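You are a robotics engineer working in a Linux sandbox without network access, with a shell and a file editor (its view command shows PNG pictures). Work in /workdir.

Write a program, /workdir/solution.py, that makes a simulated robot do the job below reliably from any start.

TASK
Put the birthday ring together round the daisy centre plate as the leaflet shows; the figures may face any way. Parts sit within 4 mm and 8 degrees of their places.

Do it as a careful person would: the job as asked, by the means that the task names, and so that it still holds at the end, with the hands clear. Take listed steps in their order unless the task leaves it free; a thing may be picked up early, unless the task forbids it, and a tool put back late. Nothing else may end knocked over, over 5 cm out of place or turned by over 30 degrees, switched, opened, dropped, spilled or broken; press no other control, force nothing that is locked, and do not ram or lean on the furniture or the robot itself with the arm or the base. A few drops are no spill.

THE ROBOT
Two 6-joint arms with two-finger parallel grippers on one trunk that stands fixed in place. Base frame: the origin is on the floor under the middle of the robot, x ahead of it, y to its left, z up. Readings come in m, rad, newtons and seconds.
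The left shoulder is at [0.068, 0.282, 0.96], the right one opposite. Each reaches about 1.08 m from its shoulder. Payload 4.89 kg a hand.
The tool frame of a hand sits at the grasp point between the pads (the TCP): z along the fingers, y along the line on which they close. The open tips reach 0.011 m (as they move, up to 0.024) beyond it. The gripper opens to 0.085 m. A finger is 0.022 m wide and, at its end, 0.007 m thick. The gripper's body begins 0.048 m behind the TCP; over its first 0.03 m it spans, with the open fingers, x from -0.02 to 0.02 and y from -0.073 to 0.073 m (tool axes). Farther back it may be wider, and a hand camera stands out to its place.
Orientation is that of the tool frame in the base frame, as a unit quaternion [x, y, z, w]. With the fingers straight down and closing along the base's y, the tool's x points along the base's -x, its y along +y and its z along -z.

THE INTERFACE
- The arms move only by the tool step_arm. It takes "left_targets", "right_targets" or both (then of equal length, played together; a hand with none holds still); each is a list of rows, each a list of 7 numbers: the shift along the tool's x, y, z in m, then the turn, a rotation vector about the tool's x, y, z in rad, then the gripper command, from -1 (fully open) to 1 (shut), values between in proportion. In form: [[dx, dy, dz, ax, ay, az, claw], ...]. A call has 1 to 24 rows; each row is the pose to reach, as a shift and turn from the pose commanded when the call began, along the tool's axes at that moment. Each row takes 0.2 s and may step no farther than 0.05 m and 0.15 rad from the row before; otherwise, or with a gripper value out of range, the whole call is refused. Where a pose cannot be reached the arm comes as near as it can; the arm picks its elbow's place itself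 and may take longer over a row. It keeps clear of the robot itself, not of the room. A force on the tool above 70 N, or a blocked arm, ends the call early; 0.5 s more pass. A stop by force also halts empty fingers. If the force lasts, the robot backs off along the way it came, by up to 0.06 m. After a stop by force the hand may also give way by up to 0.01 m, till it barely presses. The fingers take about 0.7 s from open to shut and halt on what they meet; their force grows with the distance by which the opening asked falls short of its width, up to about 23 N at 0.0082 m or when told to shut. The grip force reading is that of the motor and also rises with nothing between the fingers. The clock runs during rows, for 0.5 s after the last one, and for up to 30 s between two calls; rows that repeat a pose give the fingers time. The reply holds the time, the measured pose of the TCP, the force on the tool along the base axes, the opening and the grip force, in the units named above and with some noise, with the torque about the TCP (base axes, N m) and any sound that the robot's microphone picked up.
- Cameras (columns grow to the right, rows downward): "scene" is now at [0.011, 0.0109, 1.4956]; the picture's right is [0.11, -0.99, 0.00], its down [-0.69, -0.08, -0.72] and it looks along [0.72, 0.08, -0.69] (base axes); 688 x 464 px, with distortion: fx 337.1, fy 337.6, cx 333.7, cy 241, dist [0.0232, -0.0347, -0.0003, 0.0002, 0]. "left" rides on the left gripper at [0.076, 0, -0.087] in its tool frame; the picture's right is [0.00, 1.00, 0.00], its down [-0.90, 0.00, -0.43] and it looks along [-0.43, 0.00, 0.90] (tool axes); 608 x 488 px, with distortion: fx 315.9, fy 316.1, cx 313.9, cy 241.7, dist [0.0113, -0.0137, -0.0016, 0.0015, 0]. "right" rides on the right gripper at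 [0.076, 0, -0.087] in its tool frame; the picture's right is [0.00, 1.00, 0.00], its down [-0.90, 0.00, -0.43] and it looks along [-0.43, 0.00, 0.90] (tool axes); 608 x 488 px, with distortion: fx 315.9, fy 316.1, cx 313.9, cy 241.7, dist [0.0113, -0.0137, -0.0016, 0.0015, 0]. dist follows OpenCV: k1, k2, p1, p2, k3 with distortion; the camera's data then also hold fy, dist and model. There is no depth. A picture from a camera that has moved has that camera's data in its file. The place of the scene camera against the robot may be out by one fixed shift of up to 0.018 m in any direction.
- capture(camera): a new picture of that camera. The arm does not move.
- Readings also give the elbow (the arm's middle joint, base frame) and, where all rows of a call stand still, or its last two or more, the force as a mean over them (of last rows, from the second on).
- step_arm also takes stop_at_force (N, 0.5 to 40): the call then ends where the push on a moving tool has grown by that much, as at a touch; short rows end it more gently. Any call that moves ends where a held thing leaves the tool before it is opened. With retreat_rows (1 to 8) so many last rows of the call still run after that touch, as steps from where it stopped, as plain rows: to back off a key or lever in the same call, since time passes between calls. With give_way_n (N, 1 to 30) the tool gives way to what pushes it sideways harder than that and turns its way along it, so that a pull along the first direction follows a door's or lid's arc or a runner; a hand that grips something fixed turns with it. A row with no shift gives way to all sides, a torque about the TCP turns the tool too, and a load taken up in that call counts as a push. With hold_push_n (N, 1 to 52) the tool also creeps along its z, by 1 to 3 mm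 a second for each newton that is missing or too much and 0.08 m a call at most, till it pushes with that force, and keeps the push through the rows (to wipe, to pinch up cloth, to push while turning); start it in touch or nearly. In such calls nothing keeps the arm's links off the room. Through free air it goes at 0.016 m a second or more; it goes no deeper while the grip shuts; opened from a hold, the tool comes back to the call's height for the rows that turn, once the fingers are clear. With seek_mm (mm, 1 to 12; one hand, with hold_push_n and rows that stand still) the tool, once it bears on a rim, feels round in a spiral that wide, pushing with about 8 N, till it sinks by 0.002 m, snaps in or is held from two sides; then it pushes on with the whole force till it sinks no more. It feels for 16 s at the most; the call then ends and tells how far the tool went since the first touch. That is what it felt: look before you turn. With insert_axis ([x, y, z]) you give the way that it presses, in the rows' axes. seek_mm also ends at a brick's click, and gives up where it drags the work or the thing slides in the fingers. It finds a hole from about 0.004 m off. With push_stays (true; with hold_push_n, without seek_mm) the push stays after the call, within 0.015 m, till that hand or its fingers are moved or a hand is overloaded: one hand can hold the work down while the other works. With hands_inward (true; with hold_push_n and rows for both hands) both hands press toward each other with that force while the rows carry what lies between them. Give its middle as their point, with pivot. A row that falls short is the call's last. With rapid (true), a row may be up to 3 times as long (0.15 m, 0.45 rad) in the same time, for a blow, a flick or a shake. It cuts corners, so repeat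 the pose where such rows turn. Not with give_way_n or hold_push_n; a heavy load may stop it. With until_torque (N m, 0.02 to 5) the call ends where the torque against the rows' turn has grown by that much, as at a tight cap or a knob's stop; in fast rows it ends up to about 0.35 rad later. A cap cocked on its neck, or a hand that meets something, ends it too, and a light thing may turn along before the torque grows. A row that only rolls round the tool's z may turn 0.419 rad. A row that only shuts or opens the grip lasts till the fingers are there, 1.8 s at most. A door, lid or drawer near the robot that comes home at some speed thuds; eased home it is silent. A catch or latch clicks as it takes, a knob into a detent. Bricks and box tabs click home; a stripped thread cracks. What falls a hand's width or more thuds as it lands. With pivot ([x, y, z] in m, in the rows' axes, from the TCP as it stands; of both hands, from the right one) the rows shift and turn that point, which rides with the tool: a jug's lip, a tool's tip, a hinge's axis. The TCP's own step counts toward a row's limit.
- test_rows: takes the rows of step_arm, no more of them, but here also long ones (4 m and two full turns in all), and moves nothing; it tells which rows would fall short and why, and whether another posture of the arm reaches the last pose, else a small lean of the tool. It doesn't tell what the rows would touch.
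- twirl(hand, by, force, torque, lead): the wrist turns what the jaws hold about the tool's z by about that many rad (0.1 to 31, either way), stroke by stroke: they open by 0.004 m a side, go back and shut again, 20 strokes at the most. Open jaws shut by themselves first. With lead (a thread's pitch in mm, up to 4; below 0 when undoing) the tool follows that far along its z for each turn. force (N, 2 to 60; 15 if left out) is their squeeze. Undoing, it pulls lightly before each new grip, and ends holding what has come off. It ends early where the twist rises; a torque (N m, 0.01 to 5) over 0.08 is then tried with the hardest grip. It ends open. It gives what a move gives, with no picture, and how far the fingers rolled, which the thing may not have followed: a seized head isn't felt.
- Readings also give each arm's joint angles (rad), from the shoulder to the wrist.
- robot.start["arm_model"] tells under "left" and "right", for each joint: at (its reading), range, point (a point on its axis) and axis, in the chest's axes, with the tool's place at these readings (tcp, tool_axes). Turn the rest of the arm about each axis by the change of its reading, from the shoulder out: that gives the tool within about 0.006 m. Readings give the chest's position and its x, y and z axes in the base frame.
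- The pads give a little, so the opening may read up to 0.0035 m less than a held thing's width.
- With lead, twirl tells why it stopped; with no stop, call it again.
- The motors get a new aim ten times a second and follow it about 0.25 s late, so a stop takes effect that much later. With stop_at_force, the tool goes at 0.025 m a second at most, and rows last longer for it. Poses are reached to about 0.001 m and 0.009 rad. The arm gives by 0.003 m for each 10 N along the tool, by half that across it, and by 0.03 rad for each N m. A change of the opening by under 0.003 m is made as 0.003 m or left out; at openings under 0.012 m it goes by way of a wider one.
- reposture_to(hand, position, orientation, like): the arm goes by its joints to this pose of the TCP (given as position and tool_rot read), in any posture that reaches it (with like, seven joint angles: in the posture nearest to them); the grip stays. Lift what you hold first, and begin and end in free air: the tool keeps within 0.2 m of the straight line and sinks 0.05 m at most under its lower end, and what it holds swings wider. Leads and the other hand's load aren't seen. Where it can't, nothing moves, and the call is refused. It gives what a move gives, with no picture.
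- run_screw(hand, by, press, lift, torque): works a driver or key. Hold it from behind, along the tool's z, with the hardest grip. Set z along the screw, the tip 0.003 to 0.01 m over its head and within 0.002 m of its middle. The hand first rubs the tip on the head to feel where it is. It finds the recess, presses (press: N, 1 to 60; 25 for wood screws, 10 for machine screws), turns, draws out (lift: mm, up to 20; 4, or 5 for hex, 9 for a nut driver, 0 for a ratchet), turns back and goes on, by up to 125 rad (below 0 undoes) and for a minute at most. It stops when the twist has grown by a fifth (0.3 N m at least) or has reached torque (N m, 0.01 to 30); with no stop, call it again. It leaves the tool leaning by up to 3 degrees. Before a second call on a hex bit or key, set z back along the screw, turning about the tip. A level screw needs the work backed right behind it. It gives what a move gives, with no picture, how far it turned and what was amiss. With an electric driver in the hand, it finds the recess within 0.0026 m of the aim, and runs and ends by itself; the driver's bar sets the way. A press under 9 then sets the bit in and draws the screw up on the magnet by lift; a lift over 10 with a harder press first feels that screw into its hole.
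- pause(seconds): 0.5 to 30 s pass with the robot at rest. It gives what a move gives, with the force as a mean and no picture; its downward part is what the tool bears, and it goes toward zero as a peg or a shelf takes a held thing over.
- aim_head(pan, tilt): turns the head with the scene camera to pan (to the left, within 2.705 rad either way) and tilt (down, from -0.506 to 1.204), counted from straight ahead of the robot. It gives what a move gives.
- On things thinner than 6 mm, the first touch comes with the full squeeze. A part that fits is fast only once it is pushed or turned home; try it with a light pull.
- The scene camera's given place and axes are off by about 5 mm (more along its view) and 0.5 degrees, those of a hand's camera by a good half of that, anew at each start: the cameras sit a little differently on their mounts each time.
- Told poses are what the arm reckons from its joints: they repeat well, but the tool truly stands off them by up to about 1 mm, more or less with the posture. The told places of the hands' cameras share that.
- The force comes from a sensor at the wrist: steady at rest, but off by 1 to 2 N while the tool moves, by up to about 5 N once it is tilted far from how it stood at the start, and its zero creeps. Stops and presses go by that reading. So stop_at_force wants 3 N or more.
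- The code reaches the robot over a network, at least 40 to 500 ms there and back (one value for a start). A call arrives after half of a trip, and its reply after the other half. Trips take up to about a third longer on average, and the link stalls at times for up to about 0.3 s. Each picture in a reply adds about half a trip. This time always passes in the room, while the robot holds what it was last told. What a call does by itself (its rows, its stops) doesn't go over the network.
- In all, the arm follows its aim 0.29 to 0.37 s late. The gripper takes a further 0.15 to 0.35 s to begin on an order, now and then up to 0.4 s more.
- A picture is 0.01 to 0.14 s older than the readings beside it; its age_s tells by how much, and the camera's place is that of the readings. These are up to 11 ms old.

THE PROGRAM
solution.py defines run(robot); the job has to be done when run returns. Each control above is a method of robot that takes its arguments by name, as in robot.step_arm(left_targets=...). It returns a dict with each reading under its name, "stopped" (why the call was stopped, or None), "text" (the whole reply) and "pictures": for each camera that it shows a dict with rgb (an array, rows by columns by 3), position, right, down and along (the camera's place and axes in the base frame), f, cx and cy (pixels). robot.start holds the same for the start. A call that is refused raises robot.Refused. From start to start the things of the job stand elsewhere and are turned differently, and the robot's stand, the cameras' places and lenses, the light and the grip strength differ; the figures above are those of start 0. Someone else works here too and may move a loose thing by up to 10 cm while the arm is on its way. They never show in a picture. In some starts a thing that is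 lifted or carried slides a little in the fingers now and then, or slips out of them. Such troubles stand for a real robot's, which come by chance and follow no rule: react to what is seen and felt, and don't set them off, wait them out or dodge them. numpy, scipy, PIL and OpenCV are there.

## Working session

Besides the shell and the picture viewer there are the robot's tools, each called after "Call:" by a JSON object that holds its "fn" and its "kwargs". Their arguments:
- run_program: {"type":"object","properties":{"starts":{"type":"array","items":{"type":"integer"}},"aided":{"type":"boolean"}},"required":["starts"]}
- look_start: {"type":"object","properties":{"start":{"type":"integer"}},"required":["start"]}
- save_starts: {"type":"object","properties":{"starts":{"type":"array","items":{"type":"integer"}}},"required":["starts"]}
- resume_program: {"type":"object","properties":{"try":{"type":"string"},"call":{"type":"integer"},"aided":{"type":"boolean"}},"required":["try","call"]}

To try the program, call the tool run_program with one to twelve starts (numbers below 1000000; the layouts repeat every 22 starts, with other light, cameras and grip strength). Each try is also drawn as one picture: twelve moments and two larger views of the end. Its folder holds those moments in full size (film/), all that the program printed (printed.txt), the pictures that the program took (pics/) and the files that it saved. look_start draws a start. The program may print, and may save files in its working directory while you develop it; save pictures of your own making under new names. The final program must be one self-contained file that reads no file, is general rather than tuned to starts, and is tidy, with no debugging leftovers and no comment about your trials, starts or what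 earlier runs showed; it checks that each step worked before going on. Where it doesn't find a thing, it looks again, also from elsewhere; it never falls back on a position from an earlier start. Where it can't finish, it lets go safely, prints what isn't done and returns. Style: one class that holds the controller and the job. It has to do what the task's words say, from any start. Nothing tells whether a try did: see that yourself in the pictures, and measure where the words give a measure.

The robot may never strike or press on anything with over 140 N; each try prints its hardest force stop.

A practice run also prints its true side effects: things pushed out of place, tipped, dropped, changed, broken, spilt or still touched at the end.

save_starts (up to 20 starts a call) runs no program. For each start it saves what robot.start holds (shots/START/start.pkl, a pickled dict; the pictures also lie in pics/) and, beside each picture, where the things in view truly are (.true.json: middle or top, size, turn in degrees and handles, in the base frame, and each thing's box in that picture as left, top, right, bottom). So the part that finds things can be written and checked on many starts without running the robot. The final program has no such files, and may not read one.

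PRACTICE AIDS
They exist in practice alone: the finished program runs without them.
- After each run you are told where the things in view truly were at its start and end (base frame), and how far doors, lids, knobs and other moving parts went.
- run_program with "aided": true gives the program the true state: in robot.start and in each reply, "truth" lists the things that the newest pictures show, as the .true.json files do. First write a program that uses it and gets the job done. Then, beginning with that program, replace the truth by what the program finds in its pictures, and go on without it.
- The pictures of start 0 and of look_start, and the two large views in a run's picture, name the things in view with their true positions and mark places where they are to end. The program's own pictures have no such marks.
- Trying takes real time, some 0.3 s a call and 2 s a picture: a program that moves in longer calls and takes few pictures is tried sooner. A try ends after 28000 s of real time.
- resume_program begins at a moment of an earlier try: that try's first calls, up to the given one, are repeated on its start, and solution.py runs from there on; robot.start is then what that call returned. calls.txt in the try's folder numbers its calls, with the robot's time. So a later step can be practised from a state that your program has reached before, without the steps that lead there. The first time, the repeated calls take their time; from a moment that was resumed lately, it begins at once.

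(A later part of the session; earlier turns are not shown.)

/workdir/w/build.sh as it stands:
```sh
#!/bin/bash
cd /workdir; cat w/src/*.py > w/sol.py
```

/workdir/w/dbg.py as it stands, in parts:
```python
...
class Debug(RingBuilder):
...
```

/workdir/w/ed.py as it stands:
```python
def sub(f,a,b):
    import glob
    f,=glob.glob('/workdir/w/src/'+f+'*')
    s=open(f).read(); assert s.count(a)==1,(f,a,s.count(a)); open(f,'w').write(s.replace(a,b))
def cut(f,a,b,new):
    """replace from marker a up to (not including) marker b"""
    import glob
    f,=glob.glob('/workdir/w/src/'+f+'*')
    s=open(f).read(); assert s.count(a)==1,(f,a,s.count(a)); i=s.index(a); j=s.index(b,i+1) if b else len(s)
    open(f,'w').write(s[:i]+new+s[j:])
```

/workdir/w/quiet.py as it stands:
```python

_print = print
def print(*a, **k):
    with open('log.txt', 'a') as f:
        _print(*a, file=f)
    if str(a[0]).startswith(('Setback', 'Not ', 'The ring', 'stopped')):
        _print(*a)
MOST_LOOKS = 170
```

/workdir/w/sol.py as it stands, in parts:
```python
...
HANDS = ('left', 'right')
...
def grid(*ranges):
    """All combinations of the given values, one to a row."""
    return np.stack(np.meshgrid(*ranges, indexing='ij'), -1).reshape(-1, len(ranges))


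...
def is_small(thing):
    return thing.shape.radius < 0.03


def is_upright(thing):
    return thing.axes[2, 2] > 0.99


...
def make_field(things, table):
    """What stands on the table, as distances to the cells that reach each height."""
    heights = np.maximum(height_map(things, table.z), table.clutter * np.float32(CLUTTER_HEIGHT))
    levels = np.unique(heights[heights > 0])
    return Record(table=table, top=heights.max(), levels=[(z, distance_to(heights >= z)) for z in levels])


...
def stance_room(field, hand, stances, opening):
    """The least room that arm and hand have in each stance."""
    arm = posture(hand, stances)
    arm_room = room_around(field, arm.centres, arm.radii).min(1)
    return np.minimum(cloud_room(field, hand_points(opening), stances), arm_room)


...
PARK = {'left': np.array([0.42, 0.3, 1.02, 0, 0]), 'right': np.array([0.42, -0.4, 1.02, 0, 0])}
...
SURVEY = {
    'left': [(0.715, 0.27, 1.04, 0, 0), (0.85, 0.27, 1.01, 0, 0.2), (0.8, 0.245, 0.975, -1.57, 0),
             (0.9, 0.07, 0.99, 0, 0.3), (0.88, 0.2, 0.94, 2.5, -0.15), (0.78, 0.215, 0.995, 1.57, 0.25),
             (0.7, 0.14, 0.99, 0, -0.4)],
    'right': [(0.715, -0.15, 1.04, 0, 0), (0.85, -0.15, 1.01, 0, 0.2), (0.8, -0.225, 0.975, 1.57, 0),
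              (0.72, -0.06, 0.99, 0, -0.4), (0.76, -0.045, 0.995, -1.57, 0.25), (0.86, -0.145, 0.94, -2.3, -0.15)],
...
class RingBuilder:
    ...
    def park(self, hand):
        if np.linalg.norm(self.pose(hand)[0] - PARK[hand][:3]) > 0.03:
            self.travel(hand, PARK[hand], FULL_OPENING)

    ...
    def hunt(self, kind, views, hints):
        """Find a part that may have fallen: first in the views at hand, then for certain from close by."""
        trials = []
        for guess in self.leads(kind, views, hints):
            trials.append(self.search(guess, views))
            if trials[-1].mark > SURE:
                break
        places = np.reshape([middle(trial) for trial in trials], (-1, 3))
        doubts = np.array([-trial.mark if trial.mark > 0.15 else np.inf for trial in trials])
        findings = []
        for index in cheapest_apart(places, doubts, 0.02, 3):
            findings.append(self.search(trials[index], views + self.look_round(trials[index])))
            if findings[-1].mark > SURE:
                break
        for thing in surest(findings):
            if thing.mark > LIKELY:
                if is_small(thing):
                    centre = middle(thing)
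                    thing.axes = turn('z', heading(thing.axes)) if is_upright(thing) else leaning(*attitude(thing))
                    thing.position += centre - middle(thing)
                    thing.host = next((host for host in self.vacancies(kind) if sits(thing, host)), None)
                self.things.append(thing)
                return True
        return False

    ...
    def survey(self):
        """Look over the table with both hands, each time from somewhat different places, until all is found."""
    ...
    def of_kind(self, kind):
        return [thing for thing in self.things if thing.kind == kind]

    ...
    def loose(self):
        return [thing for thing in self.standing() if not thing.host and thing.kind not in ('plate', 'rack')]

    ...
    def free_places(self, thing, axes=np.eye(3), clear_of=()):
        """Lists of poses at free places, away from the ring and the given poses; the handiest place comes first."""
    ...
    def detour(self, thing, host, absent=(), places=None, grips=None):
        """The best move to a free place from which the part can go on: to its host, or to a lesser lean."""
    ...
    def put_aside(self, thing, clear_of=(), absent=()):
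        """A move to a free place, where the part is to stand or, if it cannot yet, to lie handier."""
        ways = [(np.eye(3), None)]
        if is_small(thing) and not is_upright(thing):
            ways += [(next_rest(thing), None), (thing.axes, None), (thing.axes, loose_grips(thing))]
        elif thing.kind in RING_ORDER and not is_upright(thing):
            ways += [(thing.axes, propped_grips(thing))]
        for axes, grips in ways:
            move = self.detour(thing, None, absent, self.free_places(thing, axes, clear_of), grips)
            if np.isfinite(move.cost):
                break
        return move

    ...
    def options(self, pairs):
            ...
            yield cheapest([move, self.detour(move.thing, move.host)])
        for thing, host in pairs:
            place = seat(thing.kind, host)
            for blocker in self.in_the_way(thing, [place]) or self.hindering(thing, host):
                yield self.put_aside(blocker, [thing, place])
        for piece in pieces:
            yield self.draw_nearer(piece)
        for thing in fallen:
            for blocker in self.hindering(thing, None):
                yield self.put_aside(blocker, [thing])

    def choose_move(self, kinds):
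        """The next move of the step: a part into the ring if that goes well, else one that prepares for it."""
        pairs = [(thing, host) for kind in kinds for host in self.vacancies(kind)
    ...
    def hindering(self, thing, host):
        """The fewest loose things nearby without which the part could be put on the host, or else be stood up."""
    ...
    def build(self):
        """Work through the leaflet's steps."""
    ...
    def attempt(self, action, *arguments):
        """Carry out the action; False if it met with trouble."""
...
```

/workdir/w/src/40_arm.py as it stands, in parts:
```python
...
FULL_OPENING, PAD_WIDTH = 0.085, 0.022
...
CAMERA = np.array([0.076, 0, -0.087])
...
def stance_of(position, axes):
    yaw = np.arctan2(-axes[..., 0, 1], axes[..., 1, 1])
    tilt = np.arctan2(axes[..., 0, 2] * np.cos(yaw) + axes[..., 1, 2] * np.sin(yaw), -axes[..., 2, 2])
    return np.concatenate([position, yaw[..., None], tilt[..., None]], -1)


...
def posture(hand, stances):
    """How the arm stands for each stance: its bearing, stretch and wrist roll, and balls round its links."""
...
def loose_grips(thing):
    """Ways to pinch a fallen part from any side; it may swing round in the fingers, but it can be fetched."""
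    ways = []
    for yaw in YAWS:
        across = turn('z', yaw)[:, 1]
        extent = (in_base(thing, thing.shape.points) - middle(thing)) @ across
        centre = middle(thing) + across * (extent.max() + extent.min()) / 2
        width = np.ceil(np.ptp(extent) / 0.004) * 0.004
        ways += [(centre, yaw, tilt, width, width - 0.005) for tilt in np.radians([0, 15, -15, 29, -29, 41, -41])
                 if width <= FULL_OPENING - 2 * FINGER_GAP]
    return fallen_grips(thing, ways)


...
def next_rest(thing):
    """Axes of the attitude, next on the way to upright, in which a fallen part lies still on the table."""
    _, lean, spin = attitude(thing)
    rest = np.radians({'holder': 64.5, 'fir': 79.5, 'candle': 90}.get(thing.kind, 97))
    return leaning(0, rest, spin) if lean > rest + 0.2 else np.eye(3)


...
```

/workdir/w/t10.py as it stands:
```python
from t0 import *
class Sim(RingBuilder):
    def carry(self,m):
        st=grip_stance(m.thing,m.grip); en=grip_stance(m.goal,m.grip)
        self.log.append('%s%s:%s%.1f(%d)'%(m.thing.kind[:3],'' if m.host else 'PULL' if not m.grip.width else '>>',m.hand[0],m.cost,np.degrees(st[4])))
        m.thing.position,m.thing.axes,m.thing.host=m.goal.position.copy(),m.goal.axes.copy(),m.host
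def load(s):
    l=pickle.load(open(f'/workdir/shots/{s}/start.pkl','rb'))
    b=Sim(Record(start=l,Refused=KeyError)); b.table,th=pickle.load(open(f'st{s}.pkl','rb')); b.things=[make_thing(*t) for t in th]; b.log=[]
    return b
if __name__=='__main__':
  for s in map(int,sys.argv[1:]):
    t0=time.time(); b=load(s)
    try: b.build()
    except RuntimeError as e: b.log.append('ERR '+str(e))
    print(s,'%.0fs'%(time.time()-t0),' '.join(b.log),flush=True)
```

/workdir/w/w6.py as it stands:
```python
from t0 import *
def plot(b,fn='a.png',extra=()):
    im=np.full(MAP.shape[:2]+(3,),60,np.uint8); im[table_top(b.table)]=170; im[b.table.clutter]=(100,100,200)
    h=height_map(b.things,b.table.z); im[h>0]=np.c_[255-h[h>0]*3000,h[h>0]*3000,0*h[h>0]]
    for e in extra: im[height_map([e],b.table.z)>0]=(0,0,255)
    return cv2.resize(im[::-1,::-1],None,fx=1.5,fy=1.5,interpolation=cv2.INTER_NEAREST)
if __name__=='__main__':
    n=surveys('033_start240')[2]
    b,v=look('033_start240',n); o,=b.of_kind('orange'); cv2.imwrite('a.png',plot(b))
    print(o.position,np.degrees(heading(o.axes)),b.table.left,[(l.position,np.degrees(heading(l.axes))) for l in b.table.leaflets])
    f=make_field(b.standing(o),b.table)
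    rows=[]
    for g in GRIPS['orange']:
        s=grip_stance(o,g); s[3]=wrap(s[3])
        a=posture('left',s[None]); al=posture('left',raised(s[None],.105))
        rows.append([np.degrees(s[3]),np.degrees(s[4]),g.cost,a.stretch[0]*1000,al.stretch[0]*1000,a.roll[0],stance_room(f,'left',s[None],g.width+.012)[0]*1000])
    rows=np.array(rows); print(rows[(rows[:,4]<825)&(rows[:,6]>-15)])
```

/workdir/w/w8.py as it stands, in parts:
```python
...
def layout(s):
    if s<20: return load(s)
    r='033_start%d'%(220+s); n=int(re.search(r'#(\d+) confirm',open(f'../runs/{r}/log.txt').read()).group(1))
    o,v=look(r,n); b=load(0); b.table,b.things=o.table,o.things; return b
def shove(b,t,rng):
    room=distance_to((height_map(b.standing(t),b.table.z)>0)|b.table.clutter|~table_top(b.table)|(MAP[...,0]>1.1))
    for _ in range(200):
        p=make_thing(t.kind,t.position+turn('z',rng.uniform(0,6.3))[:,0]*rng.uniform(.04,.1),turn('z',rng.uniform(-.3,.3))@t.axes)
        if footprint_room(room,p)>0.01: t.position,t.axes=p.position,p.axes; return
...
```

View /workdir/w/a.png

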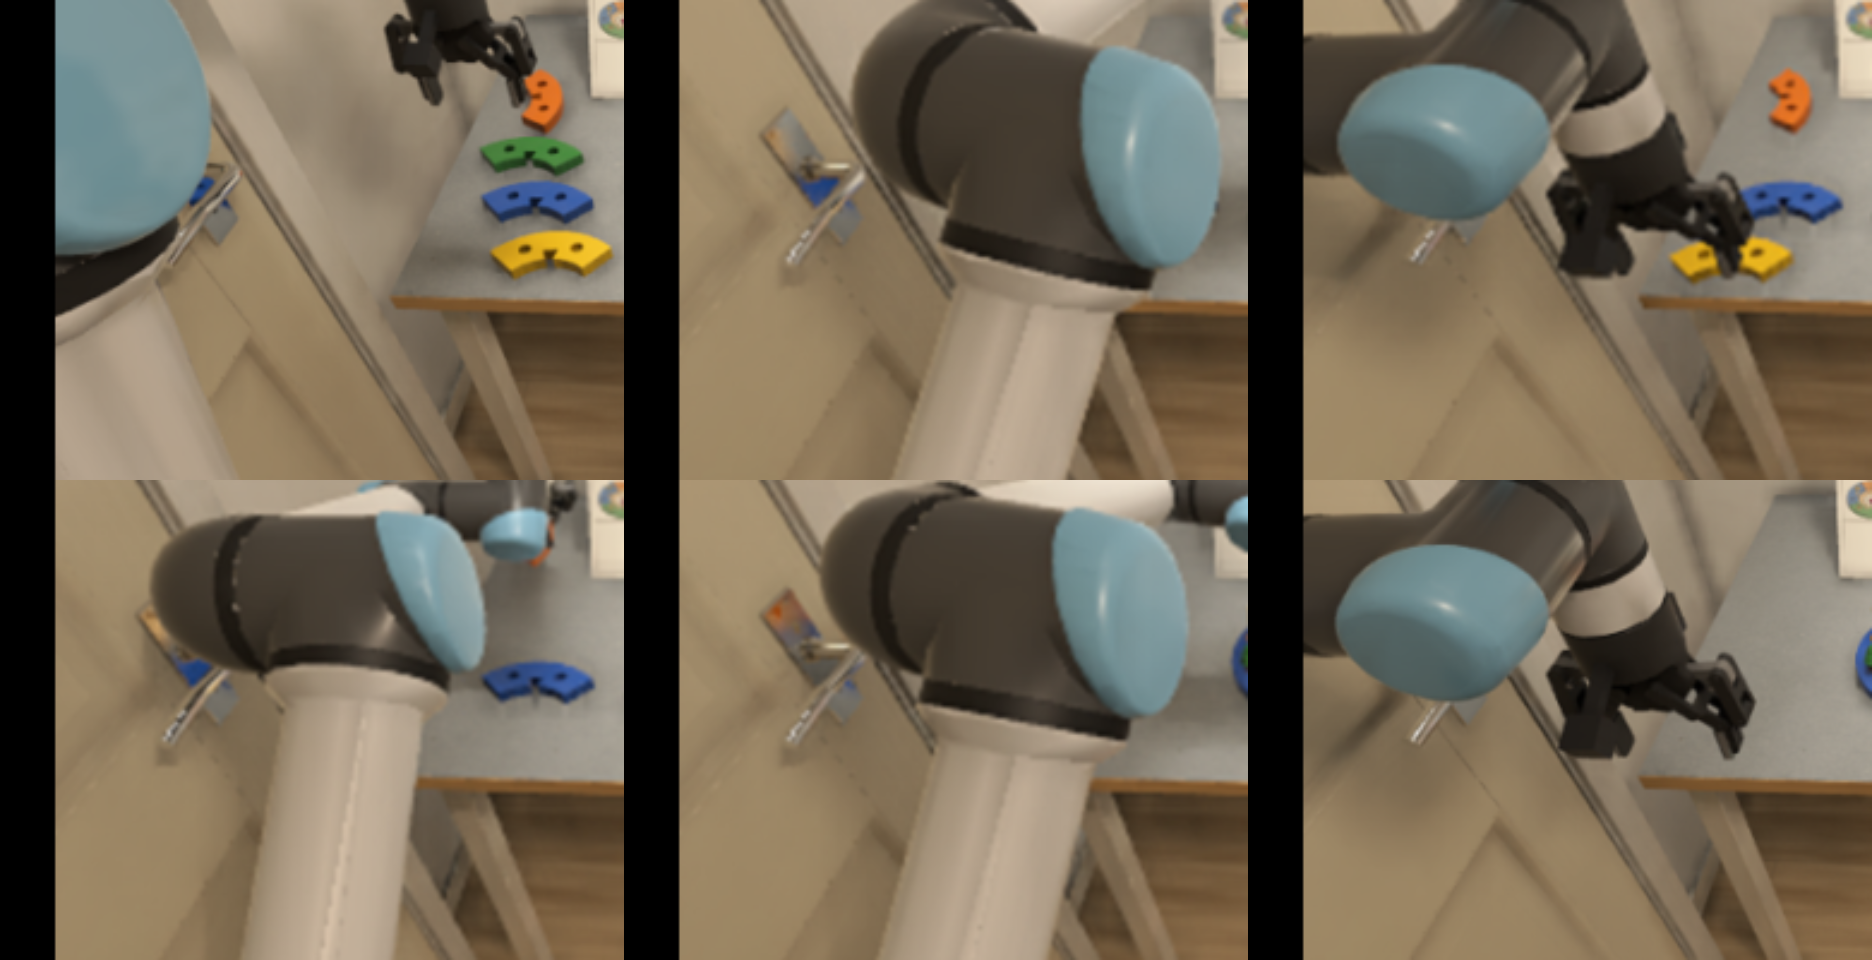

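```bash
cd /workdir/w; cat > w9.py <<'E'
from t0 import *
j=json.load(open('../runs/037_start306/pics/000_scene.json')); A=np.c_[j['right'],j['down'],j['along']]
def ray(u,v):
    u=(u/2.4-23.4)*688/593; v=(v/2.4+130)*464/400
    p=cv2.undistortPoints(np.array([[[u,v]]]),np.array([[j['f'],0,j['cx']],[0,j['fy'],j['cy']],[0,0,1]]),np.array(j['dist']))[0,0]
    return A@np.r_[p,1]
o=np.array(j['position'])
for z in (0.95,1.0,1.03,1.05):
    pts=[o+r*(z-o[2])/r[2] for r in (ray(182,170),ray(238,172),ray(163,266))]
    seg=np.vstack([np.linspace(pts[0],pts[1],8),np.linspace(pts[1],pts[2],20)])
    res=[]
    for s in range(300,311):
        best=(9,)
        for f in sorted(glob.glob(f'../runs/037_start{s}/pics/*_left.json')):
            c=json.load(open(f)); C=np.c_[c['right'],c['down'],c['along']]; T=C@np.array([[0,1,0],[-.903,0,-.43],[-.43,0,.903]])
            st=stance_of(np.array(c['position'])-T@CAMERA,T); a=posture('left',st[None]); cs=a.centres[0]
            cs=np.vstack([cs,cs[-1]+(cs[-1]-cs[-2]),cs[-1]+2*(cs[-1]-cs[-2])]); rr=np.r_[a.radii,.05,.065]
            d=(np.linalg.norm(cs[:,None]-seg,axis=-1)-rr[:,None]-.008).min(1); best=min(best,(d.min(),d.argmin(),f[-13:-10]))
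        res.append('%d(%d,%s)'%(best[0]*1000,*best[1:]))
    print(z,np.array(pts).ravel(),*res)
E
python w9.py; cat /tmp/w8.log | tr ';' '\n' | grep -A0 ERR; tail -c 400 /tmp/w8.log
```

```text
0.95 [0.59 0.65 0.95 0.59 0.59 0.95 0.46 0.59 0.95] 95(4,072) 6(4,048) 83(4,048) 99(4,063) 89(4,105) 42(4,048) 95(4,114) 106(4,103) 96(4,072) 99(4,189) 92(4,063)
1.0 [0.54 0.59 1.   0.54 0.53 1.   0.42 0.53 1.  ] 41(4,072) -44(4,048) 23(4,048) 35(4,063) 31(4,105) -22(4,048) 33(4,114) 54(4,103) 36(4,072) 42(4,189) 38(4,063)
1.03 [0.51 0.56 1.03 0.51 0.5  1.03 0.39 0.5  1.03] 24(5,072) -14(5,048) -9(4,043) 18(4,063) 13(4,199) -15(4,048) 12(4,109) 34(5,103) 21(5,072) 25(5,189) 19(5,063)
1.05 [0.49 0.53 1.05 0.49 0.48 1.05 0.38 0.48 1.05] 11(5,072) -33(9,092) -27(4,043) 0(5,063) 0(5,199) -26(5,048) -5(5,114) 9(9,124) 0(5,072) 6(9,150) -3(9,152)
 105 17 ERR the daisy or the heart cannot be reached [('blue', array([0.9 , 0.19])), ('daisy', array([ 0.97, -0.27]))] pla>>:l0.0(0) yel:l1.9(-15) gre:l0.4(7) blu:l0.4(8) ora:l0.3(8) hol:r0.0(0) hol:r0.0(0) hol:l0.0(0) hol:r1.0(15)
13; 100 18 17; 101 18 15; 102 20 17; 103 17 13; 104 17 12; 105 17 ERR the daisy or the heart cannot be reached [('blue', array([0.9 , 0.19])), ('daisy', array([ 0.97, -0.27]))] pla>>:l0.0(0) yel:l1.9(-15) gre:l0.4(7) blu:l0.4(8) ora:l0.3(8) hol:r0.0(0) hol:r0.0(0) hol:l0.0(0) hol:r1.0(15)
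106 18 26; 107 19 15; 108 18 15; 109 19 19; 110 19 21; 111 20 17; 112 20 22; 113 16 12; 114 18 19; 115 20 32; 
```

View /tmp/p105.png

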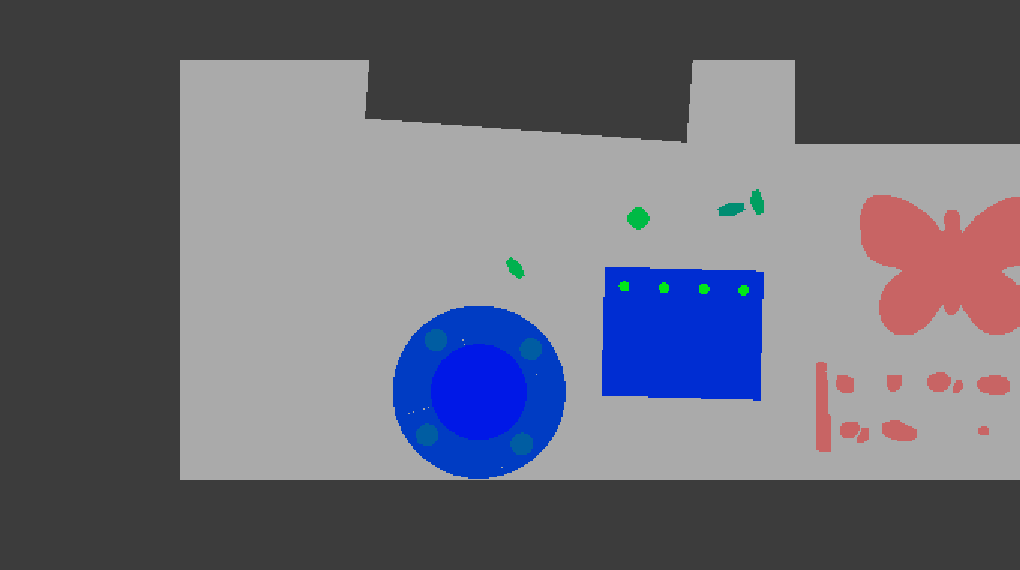

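```bash
cd /workdir/w; pkill -f w8.py; python - <<'E'
from ed import *
sub('70',"""        if is_small(thing) and not is_upright(thing):
            ways += [(next_rest(thing), None), (thing.axes, None), (thing.axes, loose_grips(thing))]
        elif""","""        if is_small(thing):
            ways += [] if is_upright(thing) else [(next_rest(thing), None), (thing.axes, None)]
            ways += [(thing.axes, loose_grips(thing))]
        elif""")
sub('70',"""            for blocker in self.hindering(thing, None):
                yield self.put_aside(blocker, [thing])
""","""            for blocker in self.hindering(thing, None):
                yield self.put_aside(blocker, [thing])
        for thing, _ in pairs:
            yield self.put_aside(thing, [thing])
""")
sub('40','''"""Ways to pinch a fallen part from any side;''','''"""Ways to pinch a small part from any side;''')
E
./build.sh; python - <<'E'
from w8 import *
import w8
rng=np.random.default_rng(105); b=layout(105%22)
for l in b.table.leaflets: l.position[:2]+=rng.uniform(-1,1,2)*(.002,.006)
b.table.left+=rng.uniform(-.003,.003)
ts=[t for t in b.loose() if t.kind!='candle']
for i in rng.choice(len(ts),2,replace=False): shove(b,ts[i],rng)
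try: b.build()
except RuntimeError as e: print(e)
print(b.log)
print([(round(layout(s).table.left,3),round(layout(s).table.front,3)) for s in range(22)])
for s in range(22):
  b=layout(s); f=make_field(b.things,b.table)
  sh=grid([-.05,0],[-.04,0,.04],[0],[-.25,0,.25],[0])
  print(s,*[np.array([stance_room(f,h,np.array(st)+sh,FULL_OPENING).min()*1000 for st in SURVEY[h]]).astype(int) for h in HANDS],int(stance_room(f,'left',PARK['left'][None],FULL_OPENING)[0]*1000))
E
```

```text
['pla>>:l0.0(0)', 'yel:l1.9(-15)', 'gre:l0.4(7)', 'blu:l0.4(8)', 'ora:l0.3(8)', 'hol:r0.0(0)', 'hol:r0.0(0)', 'hol:l0.0(0)', 'hol:r1.0(15)', 'hea>>:r1.8(15)', 'dai:r0.7(8)', 'hea:l0.2(8)', 'fir:r0.8(14)', 'lad:l0.7(8)', 'can:r0.8(15)', 'can:r0.0(0)', 'can:r0.0(0)', 'can:r0.0(0)']
[(np.float64(0.498), np.float64(0.598)), (np.float64(0.498), np.float64(0.598)), (np.float64(0.498), np.float64(0.598)), (np.float64(0.498), np.float64(0.598)), (np.float64(0.5), np.float64(0.598)), (np.float64(0.498), np.float64(0.648)), (np.float64(0.5), np.float64(0.598)), (np.float64(0.548), np.float64(0.598)), (np.float64(0.5), np.float64(0.598)), (np.float64(0.498), np.float64(0.598)), (np.float64(0.598), np.float64(0.598)), (np.float64(0.548), np.float64(0.598)), (np.float64(0.5), np.float64(0.598)), (np.float64(0.55), np.float64(0.598)), (np.float64(0.498), np.float64(0.598)), (np.float64(0.6), np.float64(0.596)), (np.float64(0.498), np.float64(0.598)), (np.float64(0.5), np.float64(0.598)), (np.float64(0.5), np.float64(0.598)), (np.float64(0.55), np.float64(0.598)), (np.float64(0.496), np.float64(0.598)), (np.float64(0.5), np.float64(0.598))]
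0 [ 64  54  85 140  55 112 135] [373 241 241 321 295 182] 75
1 [ 64  54  85 140  54 111 134] [383 254 256 325 296 192] 75
2 [ 64  54  85 140  55 112 135] [387 258 260 329 300 196] 75
3 [ 64  54  85 140  54 111 134] [385 256 258 327 298 194] 75
4 [ 66  56  87 142  54 113 134] [384 254 257 325 296 193] 77
5 [ 64  54  85 140  54 111 134] [421 290 290 367 340 229] 75
6 [ 66  56  87 142  54 113 135] [387 258 260 329 300 196] 77
7 [114 104 101 187 100 160 157] [389 259 261 331 301 197] 125
8 [ 66  56  87 142  54 113 134] [378 247 247 325 296 187] 77
9 [ 64  54  85 140  54 111 134] [387 257 259 329 300 195] 75
10 [164 113 135 178 138 192 192] [385 255 258 327 295 194] 146
11 [114 104 103 180 100 161 157] [348 223 231 298 271 176] 125
12 [ 66  56  87 142  54 113 134] [387 258 260 329 300 196] 77
13 [116 106 102 180 102 160 159] [362 232 234 305 276 171] 127
14 [ 64  54  85 140  55 112 135] [330 205 209 281 254 153] 75
15 [166 112 137 172 125 193 194] [387 257 259 329 300 195] 146
16 [ 64  54  85 140  56 113 136] [389 260 262 332 302 198] 75
17 [ 66  56  87 142  55 113 135] [385 253 253 329 300 194] 77
18 [ 66  56  87 142  55 113 135] [385 256 258 328 298 194] 77
19 [116 106 102 189 102 161 159] [387 258 260 329 300 196] 127
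20 [ 62  52  83 138  54 110 134] [363 233 235 305 276 171] 73
21 [ 66  56  87 142  54 113 134] [385 255 257 327 298 193] 77
```

```bash
cd /workdir/w; cat > x_loose.py <<'E'


def run(robot):
    b = Debug(robot)
    b.survey()
    k = int(abs(b.of_kind('plate')[0].position[0]) * 1000) % 3
    for kind, off in zip(('heart', 'daisy', 'ladybird'), np.roll((25, 45, 65), k)):
        t, = b.of_kind(kind)
        gs = [g for g in loose_grips(t) if abs(np.degrees(np.arccos(abs(g.axes[1, 1]))) - off) <= 8]
        m = b.detour(t, None, (), b.free_places(t, t.axes, [t]), gs)
        print('Not a setback: try', kind, off, m.cost)
        if np.isfinite(m.cost) and not b.attempt(b.carry, m):
            if b.load:
                b.attempt(b.set_down)
            b.survey()
    b.survey()
    for h in HANDS:
        b.park(h)
E
cat sol.py dbg.py quiet.py x_loose.py > ../solution.py
```

```text
(no output)
```

Call:
{"fn": "run_program", "kwargs": {"starts": [0,1,4], "aided": true}}

```text
start 0: the program ran to its end; ended at 331 s after 138 calls; force stops 0; side effects: none; picture: runs/038_start0/film.png
truly, at the start (base frame, m): daisy centre plate middle [0.881, 0.132, 0.75], turned -176.0 degrees; green ring piece middle [0.85, 0.345, 0.75], turned 0.0 degrees; brass candle holder middle [0.624, -0.163, 0.752], turned 109.0 degrees; cream candle middle [0.808, -0.073, 0.779], turned -85.0 degrees; heart figure middle [0.729, -0.014, 0.764], turned 161.0 degrees; yellow ring piece middle [0.656, 0.367, 0.75], turned 1.0 degrees; brass candle holder middle [0.662, 0.187, 0.752], turned -7.0 degrees; cream candle middle [0.813, -0.126, 0.779], turned -85.0 degrees; daisy figure middle [0.883, -0.117, 0.767], turned -20.0 degrees; orange ring piece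 middle [0.977, 0.347, 0.75], turned -5.0 degrees; brass candle holder middle [0.757, 0.04, 0.752], turned -52.0 degrees; cream candle middle [0.818, -0.179, 0.779], turned -85.0 degrees; ladybird figure middle [0.916, -0.173, 0.77], turned 109.0 degrees; blue ring piece middle [0.759, 0.354, 0.75], turned 0.0 degrees; brass candle holder middle [0.924, -0.274, 0.752], turned 61.0 degrees; cream candle middle [0.822, -0.232, 0.779], turned -85.0 degrees
truly, at the end (base frame, m): daisy centre plate middle [0.881, 0.132, 0.75], turned -176.0 degrees; green ring piece middle [0.85, 0.345, 0.75], turned 0.0 degrees; brass candle holder middle [0.624, -0.163, 0.752], turned 109.0 degrees; cream candle middle [0.808, -0.073, 0.779], turned -85.0 degrees; heart figure middle [0.712, 0.085, 0.764], turned -168.0 degrees; yellow ring piece middle [0.656, 0.367, 0.75], turned 1.0 degrees; brass candle holder middle [0.662, 0.187, 0.752], turned -7.0 degrees; cream candle middle [0.813, -0.126, 0.779], turned -85.0 degrees; daisy figure middle [0.704, -0.004, 0.767], turned 16.0 degrees; orange ring piece middle [0.977, 0.347, 0.75], turned -5.0 degrees; brass candle holder middle [0.757, 0.04, 0.752], turned -52.0 degrees; cream candle middle [0.818, -0.179, 0.779], turned -85.0 degrees; ladybird figure middle [0.883, -0.043, 0.77], turned -165.0 degrees; blue ring piece middle [0.759, 0.354, 0.75], turned 0.0 degrees; brass candle holder middle [0.924, -0.274, 0.752], turned 61.0 degrees; cream candle middle [0.822, -0.232, 0.779], turned -85.0 degrees
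Not a setback: try heart 65 0.16838741112750896
Not a setback: try daisy 25 0.08385412878741227
Not a setback: try ladybird 45 0.8321098148887462
Setback: the ladybird did not stay where it was put

start 1: the program ran to its end; ended at 1171 s after 421 calls; force stops 0; side effects: ring heart on the floor; picture: runs/038_start1/film.png
truly, at the start (base frame, m): daisy centre plate middle [0.756, 0.13, 0.75], turned -5.0 degrees; green ring piece middle [0.933, 0.228, 0.75], turned -10.0 degrees; brass candle holder middle [0.966, 0.057, 0.752], turned 86.0 degrees; cream candle middle [0.857, -0.066, 0.779], turned -90.0 degrees; heart figure middle [0.864, 0.006, 0.764], turned -175.0 degrees; yellow ring piece middle [0.666, 0.363, 0.75], turned -1.0 degrees; brass candle holder middle [0.678, -0.263, 0.752], turned 114.0 degrees; cream candle middle [0.857, -0.119, 0.779], turned -90.0 degrees; daisy figure middle [0.831, -0.289, 0.767], turned 80.0 degrees; orange ring piece middle [1.01, 0.382, 0.75], turned 96.0 degrees; brass candle holder middle [0.717, 0.004, 0.752], turned 17.0 degrees; cream candle middle [0.857, -0.172, 0.779], turned -90.0 degrees; ladybird figure middle [0.64, -0.086, 0.77], turned -17.0 degrees; blue ring piece middle [0.8, 0.37, 0.75], turned 19.0 degrees; brass candle holder middle [0.92, -0.132, 0.752], turned 71.0 degrees; cream candle middle [0.857, -0.225, 0.779], turned -90.0 degrees
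truly, at the end (base frame, m): daisy centre plate middle [0.756, 0.13, 0.75], turned -5.0 degrees; green ring piece middle [0.933, 0.228, 0.75], turned -10.0 degrees; brass candle holder middle [0.966, 0.057, 0.752], turned 86.0 degrees; cream candle middle [0.857, -0.066, 0.779], turned -90.0 degrees; heart figure middle [0.398, -0.099, 0.007], turned 76.0 degrees; yellow ring piece middle [0.666, 0.363, 0.75], turned -1.0 degrees; brass candle holder middle [0.678, -0.263, 0.752], turned 114.0 degrees; cream candle middle [0.857, -0.119, 0.779], turned -90.0 degrees; daisy figure middle [0.917, 0.052, 0.747], turned -62.0 degrees; orange ring piece middle [1.01, 0.382, 0.75], turned 96.0 degrees; brass candle holder middle [0.717, 0.004, 0.752], turned 17.0 degrees; cream candle middle [0.857, -0.172, 0.779], turned -90.0 degrees; ladybird figure middle [0.64, 0.004, 0.77], turned 30.0 degrees; blue ring piece middle [0.8, 0.37, 0.75], turned 19.0 degrees; brass candle holder middle [0.92, -0.132, 0.752], turned 71.0 degrees; cream candle middle [0.857, -0.225, 0.779], turned -90.0 degrees
Not a setback: try heart 45 0.8175577936821876
Setback: the heart slipped out of the fingers
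Not a setback: try daisy 65 0.8090016683948793
Setback: the daisy did not stay where it was put
Not a setback: try ladybird 25 0.014094873174481212
Setback: the ladybird did not stay where it was put

start 4: the program ran to its end; ended at 442 s after 202 calls; force stops 0; side effects: none; picture: runs/038_start4/film.png
truly, at the start (base frame, m): daisy centre plate middle [0.858, 0.109, 0.75], turned 120.0 degrees; green ring piece middle [0.85, 0.345, 0.75], turned 0.0 degrees; brass candle holder middle [1.013, -0.072, 0.752], turned -95.0 degrees; cream candle middle [0.796, -0.064, 0.779], turned -96.0 degrees; heart figure middle [0.66, 0.036, 0.764], turned 105.0 degrees; yellow ring piece middle [0.655, 0.346, 0.75], turned -2.0 degrees; brass candle holder middle [0.873, -0.167, 0.752], turned 105.0 degrees; cream candle middle [0.79, -0.116, 0.779], turned -96.0 degrees; daisy figure middle [0.901, -0.113, 0.767], turned -82.0 degrees; orange ring piece middle [0.973, 0.334, 0.75], turned 10.0 degrees; brass candle holder middle [0.616, 0.129, 0.752], turned 147.0 degrees; cream candle middle [0.784, -0.169, 0.779], turned -96.0 degrees; ladybird figure middle [1.006, -0.186, 0.77], turned 77.0 degrees; blue ring piece middle [0.746, 0.365, 0.75], turned 3.0 degrees; brass candle holder middle [0.715, 0.069, 0.752], turned 165.0 degrees; cream candle middle [0.778, -0.222, 0.779], turned -96.0 degrees
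truly, at the end (base frame, m): daisy centre plate middle [0.858, 0.109, 0.75], turned 120.0 degrees; green ring piece middle [0.85, 0.345, 0.75], turned 0.0 degrees; brass candle holder middle [1.013, -0.072, 0.752], turned -95.0 degrees; cream candle middle [0.796, -0.064, 0.779], turned -96.0 degrees; heart figure middle [0.679, 0.14, 0.764], turned -178.0 degrees; yellow ring piece middle [0.655, 0.346, 0.75], turned -2.0 degrees; brass candle holder middle [0.873, -0.167, 0.752], turned 105.0 degrees; cream candle middle [0.79, -0.116, 0.779], turned -96.0 degrees; daisy figure middle [0.721, 0.013, 0.767], turned -150.0 degrees; orange ring piece middle [0.973, 0.334, 0.75], turned 10.0 degrees; brass candle holder middle [0.616, 0.129, 0.752], turned 147.0 degrees; cream candle middle [0.784, -0.169, 0.779], turned -96.0 degrees; ladybird figure middle [0.876, -0.067, 0.77], turned 15.0 degrees; blue ring piece middle [0.746, 0.365, 0.75], turned 3.0 degrees; brass candle holder middle [0.715, 0.069, 0.752], turned 165.0 degrees; cream candle middle [0.778, -0.222, 0.779], turned -96.0 degrees
Not a setback: try heart 65 0.015404863065346172
Setback: the heart did not stay where it was put
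Not a setback: try daisy 25 0.8904798760833327
Setback: the daisy did not stay where it was put
Not a setback: try ladybird 45 2.889120220500259
Setback: the ladybird did not stay where it was put
```

```bash
cd /workdir/w; cp plain_v4.py ../solution.py; cat ../runs/038_*/log.txt | cut -c1-150
```

```text
  63.5 stock z 0.7394 unseen [] ra94 pl90 ye94 or95 bl92 gr93 ho88 ho85 ho83 ho74 fi73 he82 la79 da77 ca95 ca88 ca83 ca82
Not a setback: try heart 65 0.16838741112750896
  63.5 MOVE heart right to table cost 0.2 [728.7 -13.6] [712.  84.] [45.  0.] [75.  0.]
  86.8   #14 confirm heart True 0.89/108 moved [-0.  -0.5 -0.1] err [-0.4 -0.2 -1.3 -0.1] tilt 0
  92.3   feel 0.6 [0.5 0.1]  [0.2 0.7 0.2]
 101.1   #15 load 0.8313253012048193 moved [-0.3 -0.6 -0.2] [-0.  -0.2 -0. ] err [-0.  -0.1 -1.6 -0.9] tilt 1 open 32.9
 106.3   feel 1.1 [0.2 0.3]  [-0.4  0.3  2.7]
 110.1   #16 confirm heart True 0.89/108 moved [-0.2 -0.6 -0.1] err [ 0.1 -1.1 -0.8  0.9] tilt 0
Not a setback: try daisy 25 0.08385412878741227
 110.1 MOVE daisy right to table cost 0.1 [ 882.6 -117.4] [704.  -4.] [-0.  0.] [30.  0.]
 118.1   #17 confirm daisy True 0.84/113 moved [-0.5 -0.1  0. ] err [-1.  -0.6 -1.   0.2] tilt 0
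 123.8   feel -0.2 [ 0.1 -0.2]  [-0.3  0.3  0.2]
 133.2   #18 load 0.49019607843137253 moved [-0.1 -0.2  1.1] [ 0.  -0.1 -0. ] err [-0.9 -0.  -1.7 -5.3] tilt 0 open 14.5
 139.0   feel 2.6 [-0.2 -0.4] stop [-0.5  0.3  0.7]
 142.8   #19 confirm daisy True 0.77/115 moved [0.7 0.  0.1] err [ 0.3 -0.4 -1.1  0.1] tilt 0
Not a setback: try ladybird 45 0.8321098148887462
 142.8 MOVE ladybird right to table cost 0.8 [ 915.5 -173.2] [880. -44.] [-30.  15.] [15. 15.]
 150.5   #20 confirm ladybird True 0.77/121 moved [-0.7  0.6 -0.1] err [-1.2  0.4 -1.5  1.8] tilt 0
 156.1   feel 0.5 [-0.1  0.2]  [-0.7  0.4  0.2]
 165.6   #21 load 0.20689655172413793 moved [-0.1 -0.1 -0.2] [0. 0. 0.] err [ -3.6  -0.6  -0.8 -40.3] tilt 1 open 8.0
 170.9   feel 2.2 [-0.   0.1]  [-0.9  0.   3.2]
 174.7   #22 confirm ladybird False 0.37/116 moved [0. 0. 0.] err [ -3.2  -0.9  -1.1 -41. ] tilt 0
Setback: the ladybird did not stay where it was put
 240.1 stock z 0.7394 unseen [] ra92 pl88 ye95 or94 bl95 gr95 ho89 ho87 ho86 ho81 fi81 he83 la79 da83 ca93 ca87 ca84 ca82
 317.2 stock z 0.7394 unseen [] ra94 pl92 ye94 or94 bl95 gr95 ho90 ho85 ho82 ho80 fi81 he84 la78 da79 ca95 ca87 ca82 ca79
 115.8   #17 close fir 4 0.69 -> 0.64 [701.3 -52.6 771.9] [ 93.4   0.4 -79.2] 
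 142.7   #21 close fir 4 0.48 -> 0.32 [ 728.1 -497.5  757. ] [-122.4  133.6    3.9] 
 169.1   #25 close fir 4 0.40 -> 0.33 [ 726.7 -495.8  759.6] [-104.6  131.5   -4.4] 
 169.1 stock z 0.7407 unseen [] ra88 pl89 ye90 or93 bl93 gr94 ho85 ho84 ho83 ho83 he89 la78 da79 ca94 ca87 ca87 ca81 fi63
Not a setback: try heart 45 0.8175577936821876
 169.1 MOVE heart left to table cost 0.8 [863.1   6.6] [648. -12.] [-45.  15.] [-30.  15.]
 181.7   #26 confirm heart True 0.88/112 moved [ 0.9 -0.6 -0.2] err [-0.   0.   1.1 -0.6] tilt 0
 186.7   feel 0.5 [1.  0.1]  [-0.8  0.5  0.5]
 193.4   SLIP heart from [648.3 -12.8 833.1] tcp rise 92.1 None
Setback: the heart slipped out of the fingers
 309.5   #43 close heart 4 0.42 -> 0.39 [712.9 -61.  746.2] [124.7 118.9  90. ] err [314.9  38.  739.2 -40.3] tilt 98
 309.5 stock z 0.7407 unseen ['heart'] ra88 pl88 ye89 or92 bl91 gr92 ho85 ho84 ho84 ho82 fi67 la73 da76 ca90 ca81 ca79 ca79
 309.5   TRUE heart figure [0.398, -0.099, 0.007] yaw 76.0 tilt 98 [-0.004, 0.019]
 428.0   #60 close heart 4 0.30 -> 0.35 [713.6 -59.5 745.9] [119.2 124.3  90. ] err [315.6  39.5 738.9 -38.8] tilt 98
 428.0 stock z 0.7407 unseen ['heart'] ra89 pl88 ye87 or86 bl94 gr92 ho85 ho83 ho81 ho81 fi68 la75 da81 ca83 ca78 ca78 ca74
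 428.0   TRUE heart figure [0.398, -0.099, 0.007] yaw 76.0 tilt 98 [-0.004, 0.019]
 492.1 stock z 0.7407 unseen ['heart'] ra90 pl87 ye87 or92 bl92 gr92 ho86 ho84 ho84 ho77 fi69 la72 da78 ca89 ca81 ca78 ca74
 492.1   TRUE heart figure [0.398, -0.099, 0.007] yaw 76.0 tilt 98 [-0.004, 0.019]
Not a setback: try daisy 65 0.8090016683948793
 492.1 MOVE daisy right to table cost 0.8 [ 830.  -287.9] [888.  12.] [15. 15.] [30. 15.]
 531.2   #74 confirm daisy True 0.88/136 moved [ 0.5 -0.1 -0.1] err [-0.5  1.   0.4 -0.6] tilt 0
 536.2   feel -0.4 [-0.4  0.5]  [-0.8  0.6  0.1]
 545.6   #75 load 0.20512820512820512 moved [ 2.8  0.  10. ] [-0. -0.  0.] err [-14.5  -6.9  -9.9  66.1] tilt 22 open 8.0
 551.6   feel 3.3 [ 0.  -0.3] stop [-1.2  0.2  1.5]
 555.1   #76 confirm daisy False 0.18/136 moved [0. 0. 0.] err [-29.4 -40.4  20.2 -23.4] tilt 97
Setback: the daisy did not stay where it was put
 666.1   #93 close daisy 4 0.72 -> 0.78 [917.4  51.6 747.8] [27.3 96.8 90. ] err [ 0.5 -0.4  0.8 -0.2] tilt 97
 666.1 stock z 0.7407 unseen ['heart'] ra90 pl88 ye90 or92 bl92 gr93 ho84 ho82 ho82 ho80 fi62 la73 ca89 ca78 ca78 ca73 da78
 666.1   TRUE heart figure [0.398, -0.099, 0.007] yaw 76.0 tilt 98 [-0.004, 0.019]
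 666.1   TRUE daisy figure [0.917, 0.052, 0.747] yaw -62.0 tilt 97 [0.735, 0.759]
 771.6   #110 close daisy 4 0.77 -> 0.74 [917.5  51.5 747.8] [27.3 96.6 90. ] err [ 0.6 -0.4  0.8 -0.1] tilt 97
 771.6 stock z 0.7407 unseen ['heart'] ra88 pl88 ye89 or92 bl91 gr94 ho88 ho85 ho83 ho77 fi70 la70 ca87 ca81 ca79 ca78 da73
 771.6   TRUE heart figure [0.398, -0.099, 0.007] yaw 76.0 tilt 98 [-0.004, 0.019]
 771.6   TRUE daisy figure [0.917, 0.052, 0.747] yaw -62.0 tilt 97 [0.735, 0.759]
 877.9   #127 close daisy 4 0.71 -> 0.81 [917.4  51.5 747.9] [27.3 96.6 90. ] err [ 0.6 -0.5  0.8 -0.2] tilt 97
 877.9 stock z 0.7407 unseen ['heart'] ra86 pl87 ye93 or90 bl92 gr93 ho87 ho86 ho83 ho78 fi65 la74 ca86 ca81 ca80 ca76 da81
 877.9   TRUE heart figure [0.398, -0.099, 0.007] yaw 76.0 tilt 98 [-0.004, 0.019]
 877.9   TRUE daisy figure [0.917, 0.052, 0.747] yaw -62.0 tilt 97 [0.735, 0.759]
Not a setback: try ladybird 25 0.014094873174481212
 877.9 MOVE ladybird right to table cost 0.0 [638.8 -85.1] [640.   4.] [15.  0.] [30.  0.]
 890.0   #128 confirm ladybird True 0.72/114 moved [ 0.  -0.5 -0. ] err [-1.2  0.4  1.   0.9] tilt 0
 895.3   feel -0.2 [ 1.  -0.1]  [-0.1  0.4  1.7]
 907.1   #129 load 0.5909090909090909 moved [-0.1 -0.2  0.9] [ 0.  -0.1 -0. ] err [ -0.7   0.4   0.4 -31.9] tilt 0 open 8.0
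 912.1   feel 2.7 [-0.3  0.1] stop [-0.3  0.2  0.7]
 915.4   #130 confirm ladybird False 0.30/109 moved [0. 0. 0.] err [ -0.2   0.2   0.2 -31.9] tilt 0
Setback: the ladybird did not stay where it was put
1022.4   #147 close daisy 4 0.73 -> 0.76 [917.4  51.5 747.8] [27.4 96.8 90. ] err [ 0.6 -0.5  0.8 -0.2] tilt 97
1022.4 stock z 0.7407 unseen ['heart'] ra84 pl87 ye91 or91 bl91 gr93 ho84 ho82 ho82 ho81 fi63 la74 ca87 ca83 ca82 ca78 da76
1022.4   TRUE heart figure [0.398, -0.099, 0.007] yaw 76.0 tilt 98 [-0.004, 0.019]
1022.4   TRUE daisy figure [0.917, 0.052, 0.747] yaw -62.0 tilt 97 [0.735, 0.759]
1128.0   #164 close daisy 4 0.72 -> 0.81 [917.4  51.5 747.7] [27.5 96.4 90. ] err [ 0.5 -0.4  0.7 -0. ] tilt 97
1128.0 stock z 0.7407 unseen ['heart'] ra86 pl87 ye87 or91 bl91 gr93 ho85 ho82 ho81 ho79 fi63 la76 ca85 ca82 ca78 ca77 da81
1128.0   TRUE heart figure [0.398, -0.099, 0.007] yaw 76.0 tilt 98 [-0.004, 0.019]
1128.0   TRUE daisy figure [0.917, 0.052, 0.747] yaw -62.0 tilt 97 [0.735, 0.759]
  57.0 stock z 0.7399 unseen [] ra93 pl87 ye92 or96 bl92 gr90 ho86 ho85 ho83 ho81 fi74 he76 la77 da72 ca89 ca88 ca81 ca80
Not a setback: try heart 65 0.015404863065346172
  57.0 MOVE heart left to table cost 0.0 [660.7  35.8] [680. 140.] [-15.   0.] [-15.   0.]
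  82.4   #14 confirm heart True 0.86/108 moved [-0.1  0.1 -0.1] err [ 0.6 -0.2  0.4  0.8] tilt 0
  87.1   feel 0.5 [-0.4 -0.1]  [ 0.3 -0.3  0.9]
  98.5   #15 load 0.40625 moved [-0.4 -0.1 -0.6] [ 0.  -0.1 -0. ] err [  0.8   0.4  -0.1 -75.9] tilt 1 open 15.6
 103.2   feel 2.9 [0.2 0.1] stop [0.4 0.  1.2]
 106.6   #16 confirm heart False 0.25/110 moved [0. 0. 0.] err [  1.2   0.1  -0.1 -76.5] tilt 0
Setback: the heart did not stay where it was put
 161.9 stock z 0.7399 unseen [] ra90 pl82 ye91 or95 bl94 gr93 ho85 ho85 ho82 ho82 fi75 he82 la79 da76 ca87 ca80 ca78 ca76
Not a setback: try daisy 25 0.8904798760833327
 161.9 MOVE daisy right to table cost 0.9 [ 902.2 -112.9] [720.  12.] [75. 15.] [30. 15.]
 179.0   #30 confirm daisy True 0.82/122 moved [-1.   0.1 -0. ] err [ 0.2  0.2 -0.2  0.5] tilt 0
 183.8   feel 0.2 [-0.2  0.5]  [-0.3 -0.1  0.4]
 192.0   #31 load 0.65625 moved [-0.1  0.   0.2] [-0. -0. -0.] err [-1.7 -0.4  1.5 23.2] tilt 0 open 8.0
 196.5   feel 4.8 [0.1 0.3] stop [-0.5 -0.2  1. ]
 199.9   #32 confirm daisy False 0.38/119 moved [0. 0. 0.] err [-1.2 -0.8 -0.6 22.7] tilt 0
Setback: the daisy did not stay where it was put
 262.3 stock z 0.7399 unseen [] ra91 pl85 ye95 or94 bl93 gr94 ho85 ho83 ho83 ho79 fi76 he88 la80 da78 ca89 ca84 ca83 ca77
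Not a setback: try ladybird 45 2.889120220500259
 262.3 MOVE ladybird right to table cost 2.9 [1007.4 -186.5] [872. -68.] [30. 29.] [15. 29.]
 278.1   #46 confirm ladybird True 0.65/125 moved [-0.8  0.3  0. ] err [ 0.6 -0.2 -0.3 -0.8] tilt 0
 283.1   feel 0.7 [0.1 0.3]  [-1.2  0.   0.1]
 294.2   #47 load 0.35135135135135137 moved [ 0.  -0.   0.1] [ 0. -0.  0.] err [-5.2 -1.3 -0.6 47.3] tilt 1 open 8.0
 298.8   feel 2.0 [-0.1 -0. ]  [-1.  -0.2  2.7]
 302.2   #48 confirm ladybird False 0.38/125 moved [0. 0. 0.] err [-3.9 -0.9 -0.6 47.2] tilt 0
Setback: the ladybird did not stay where it was put
 361.1 stock z 0.7399 unseen [] ra87 pl84 ye91 or94 bl95 gr93 ho83 ho83 ho83 ho82 fi76 he88 la79 da77 ca88 ca82 ca82 ca72
 428.9 stock z 0.7399 unseen [] ra88 pl84 ye93 or97 bl95 gr93 ho87 ho85 ho83 ho82 fi75 he84 la77 da80 ca90 ca83 ca81 ca78
```

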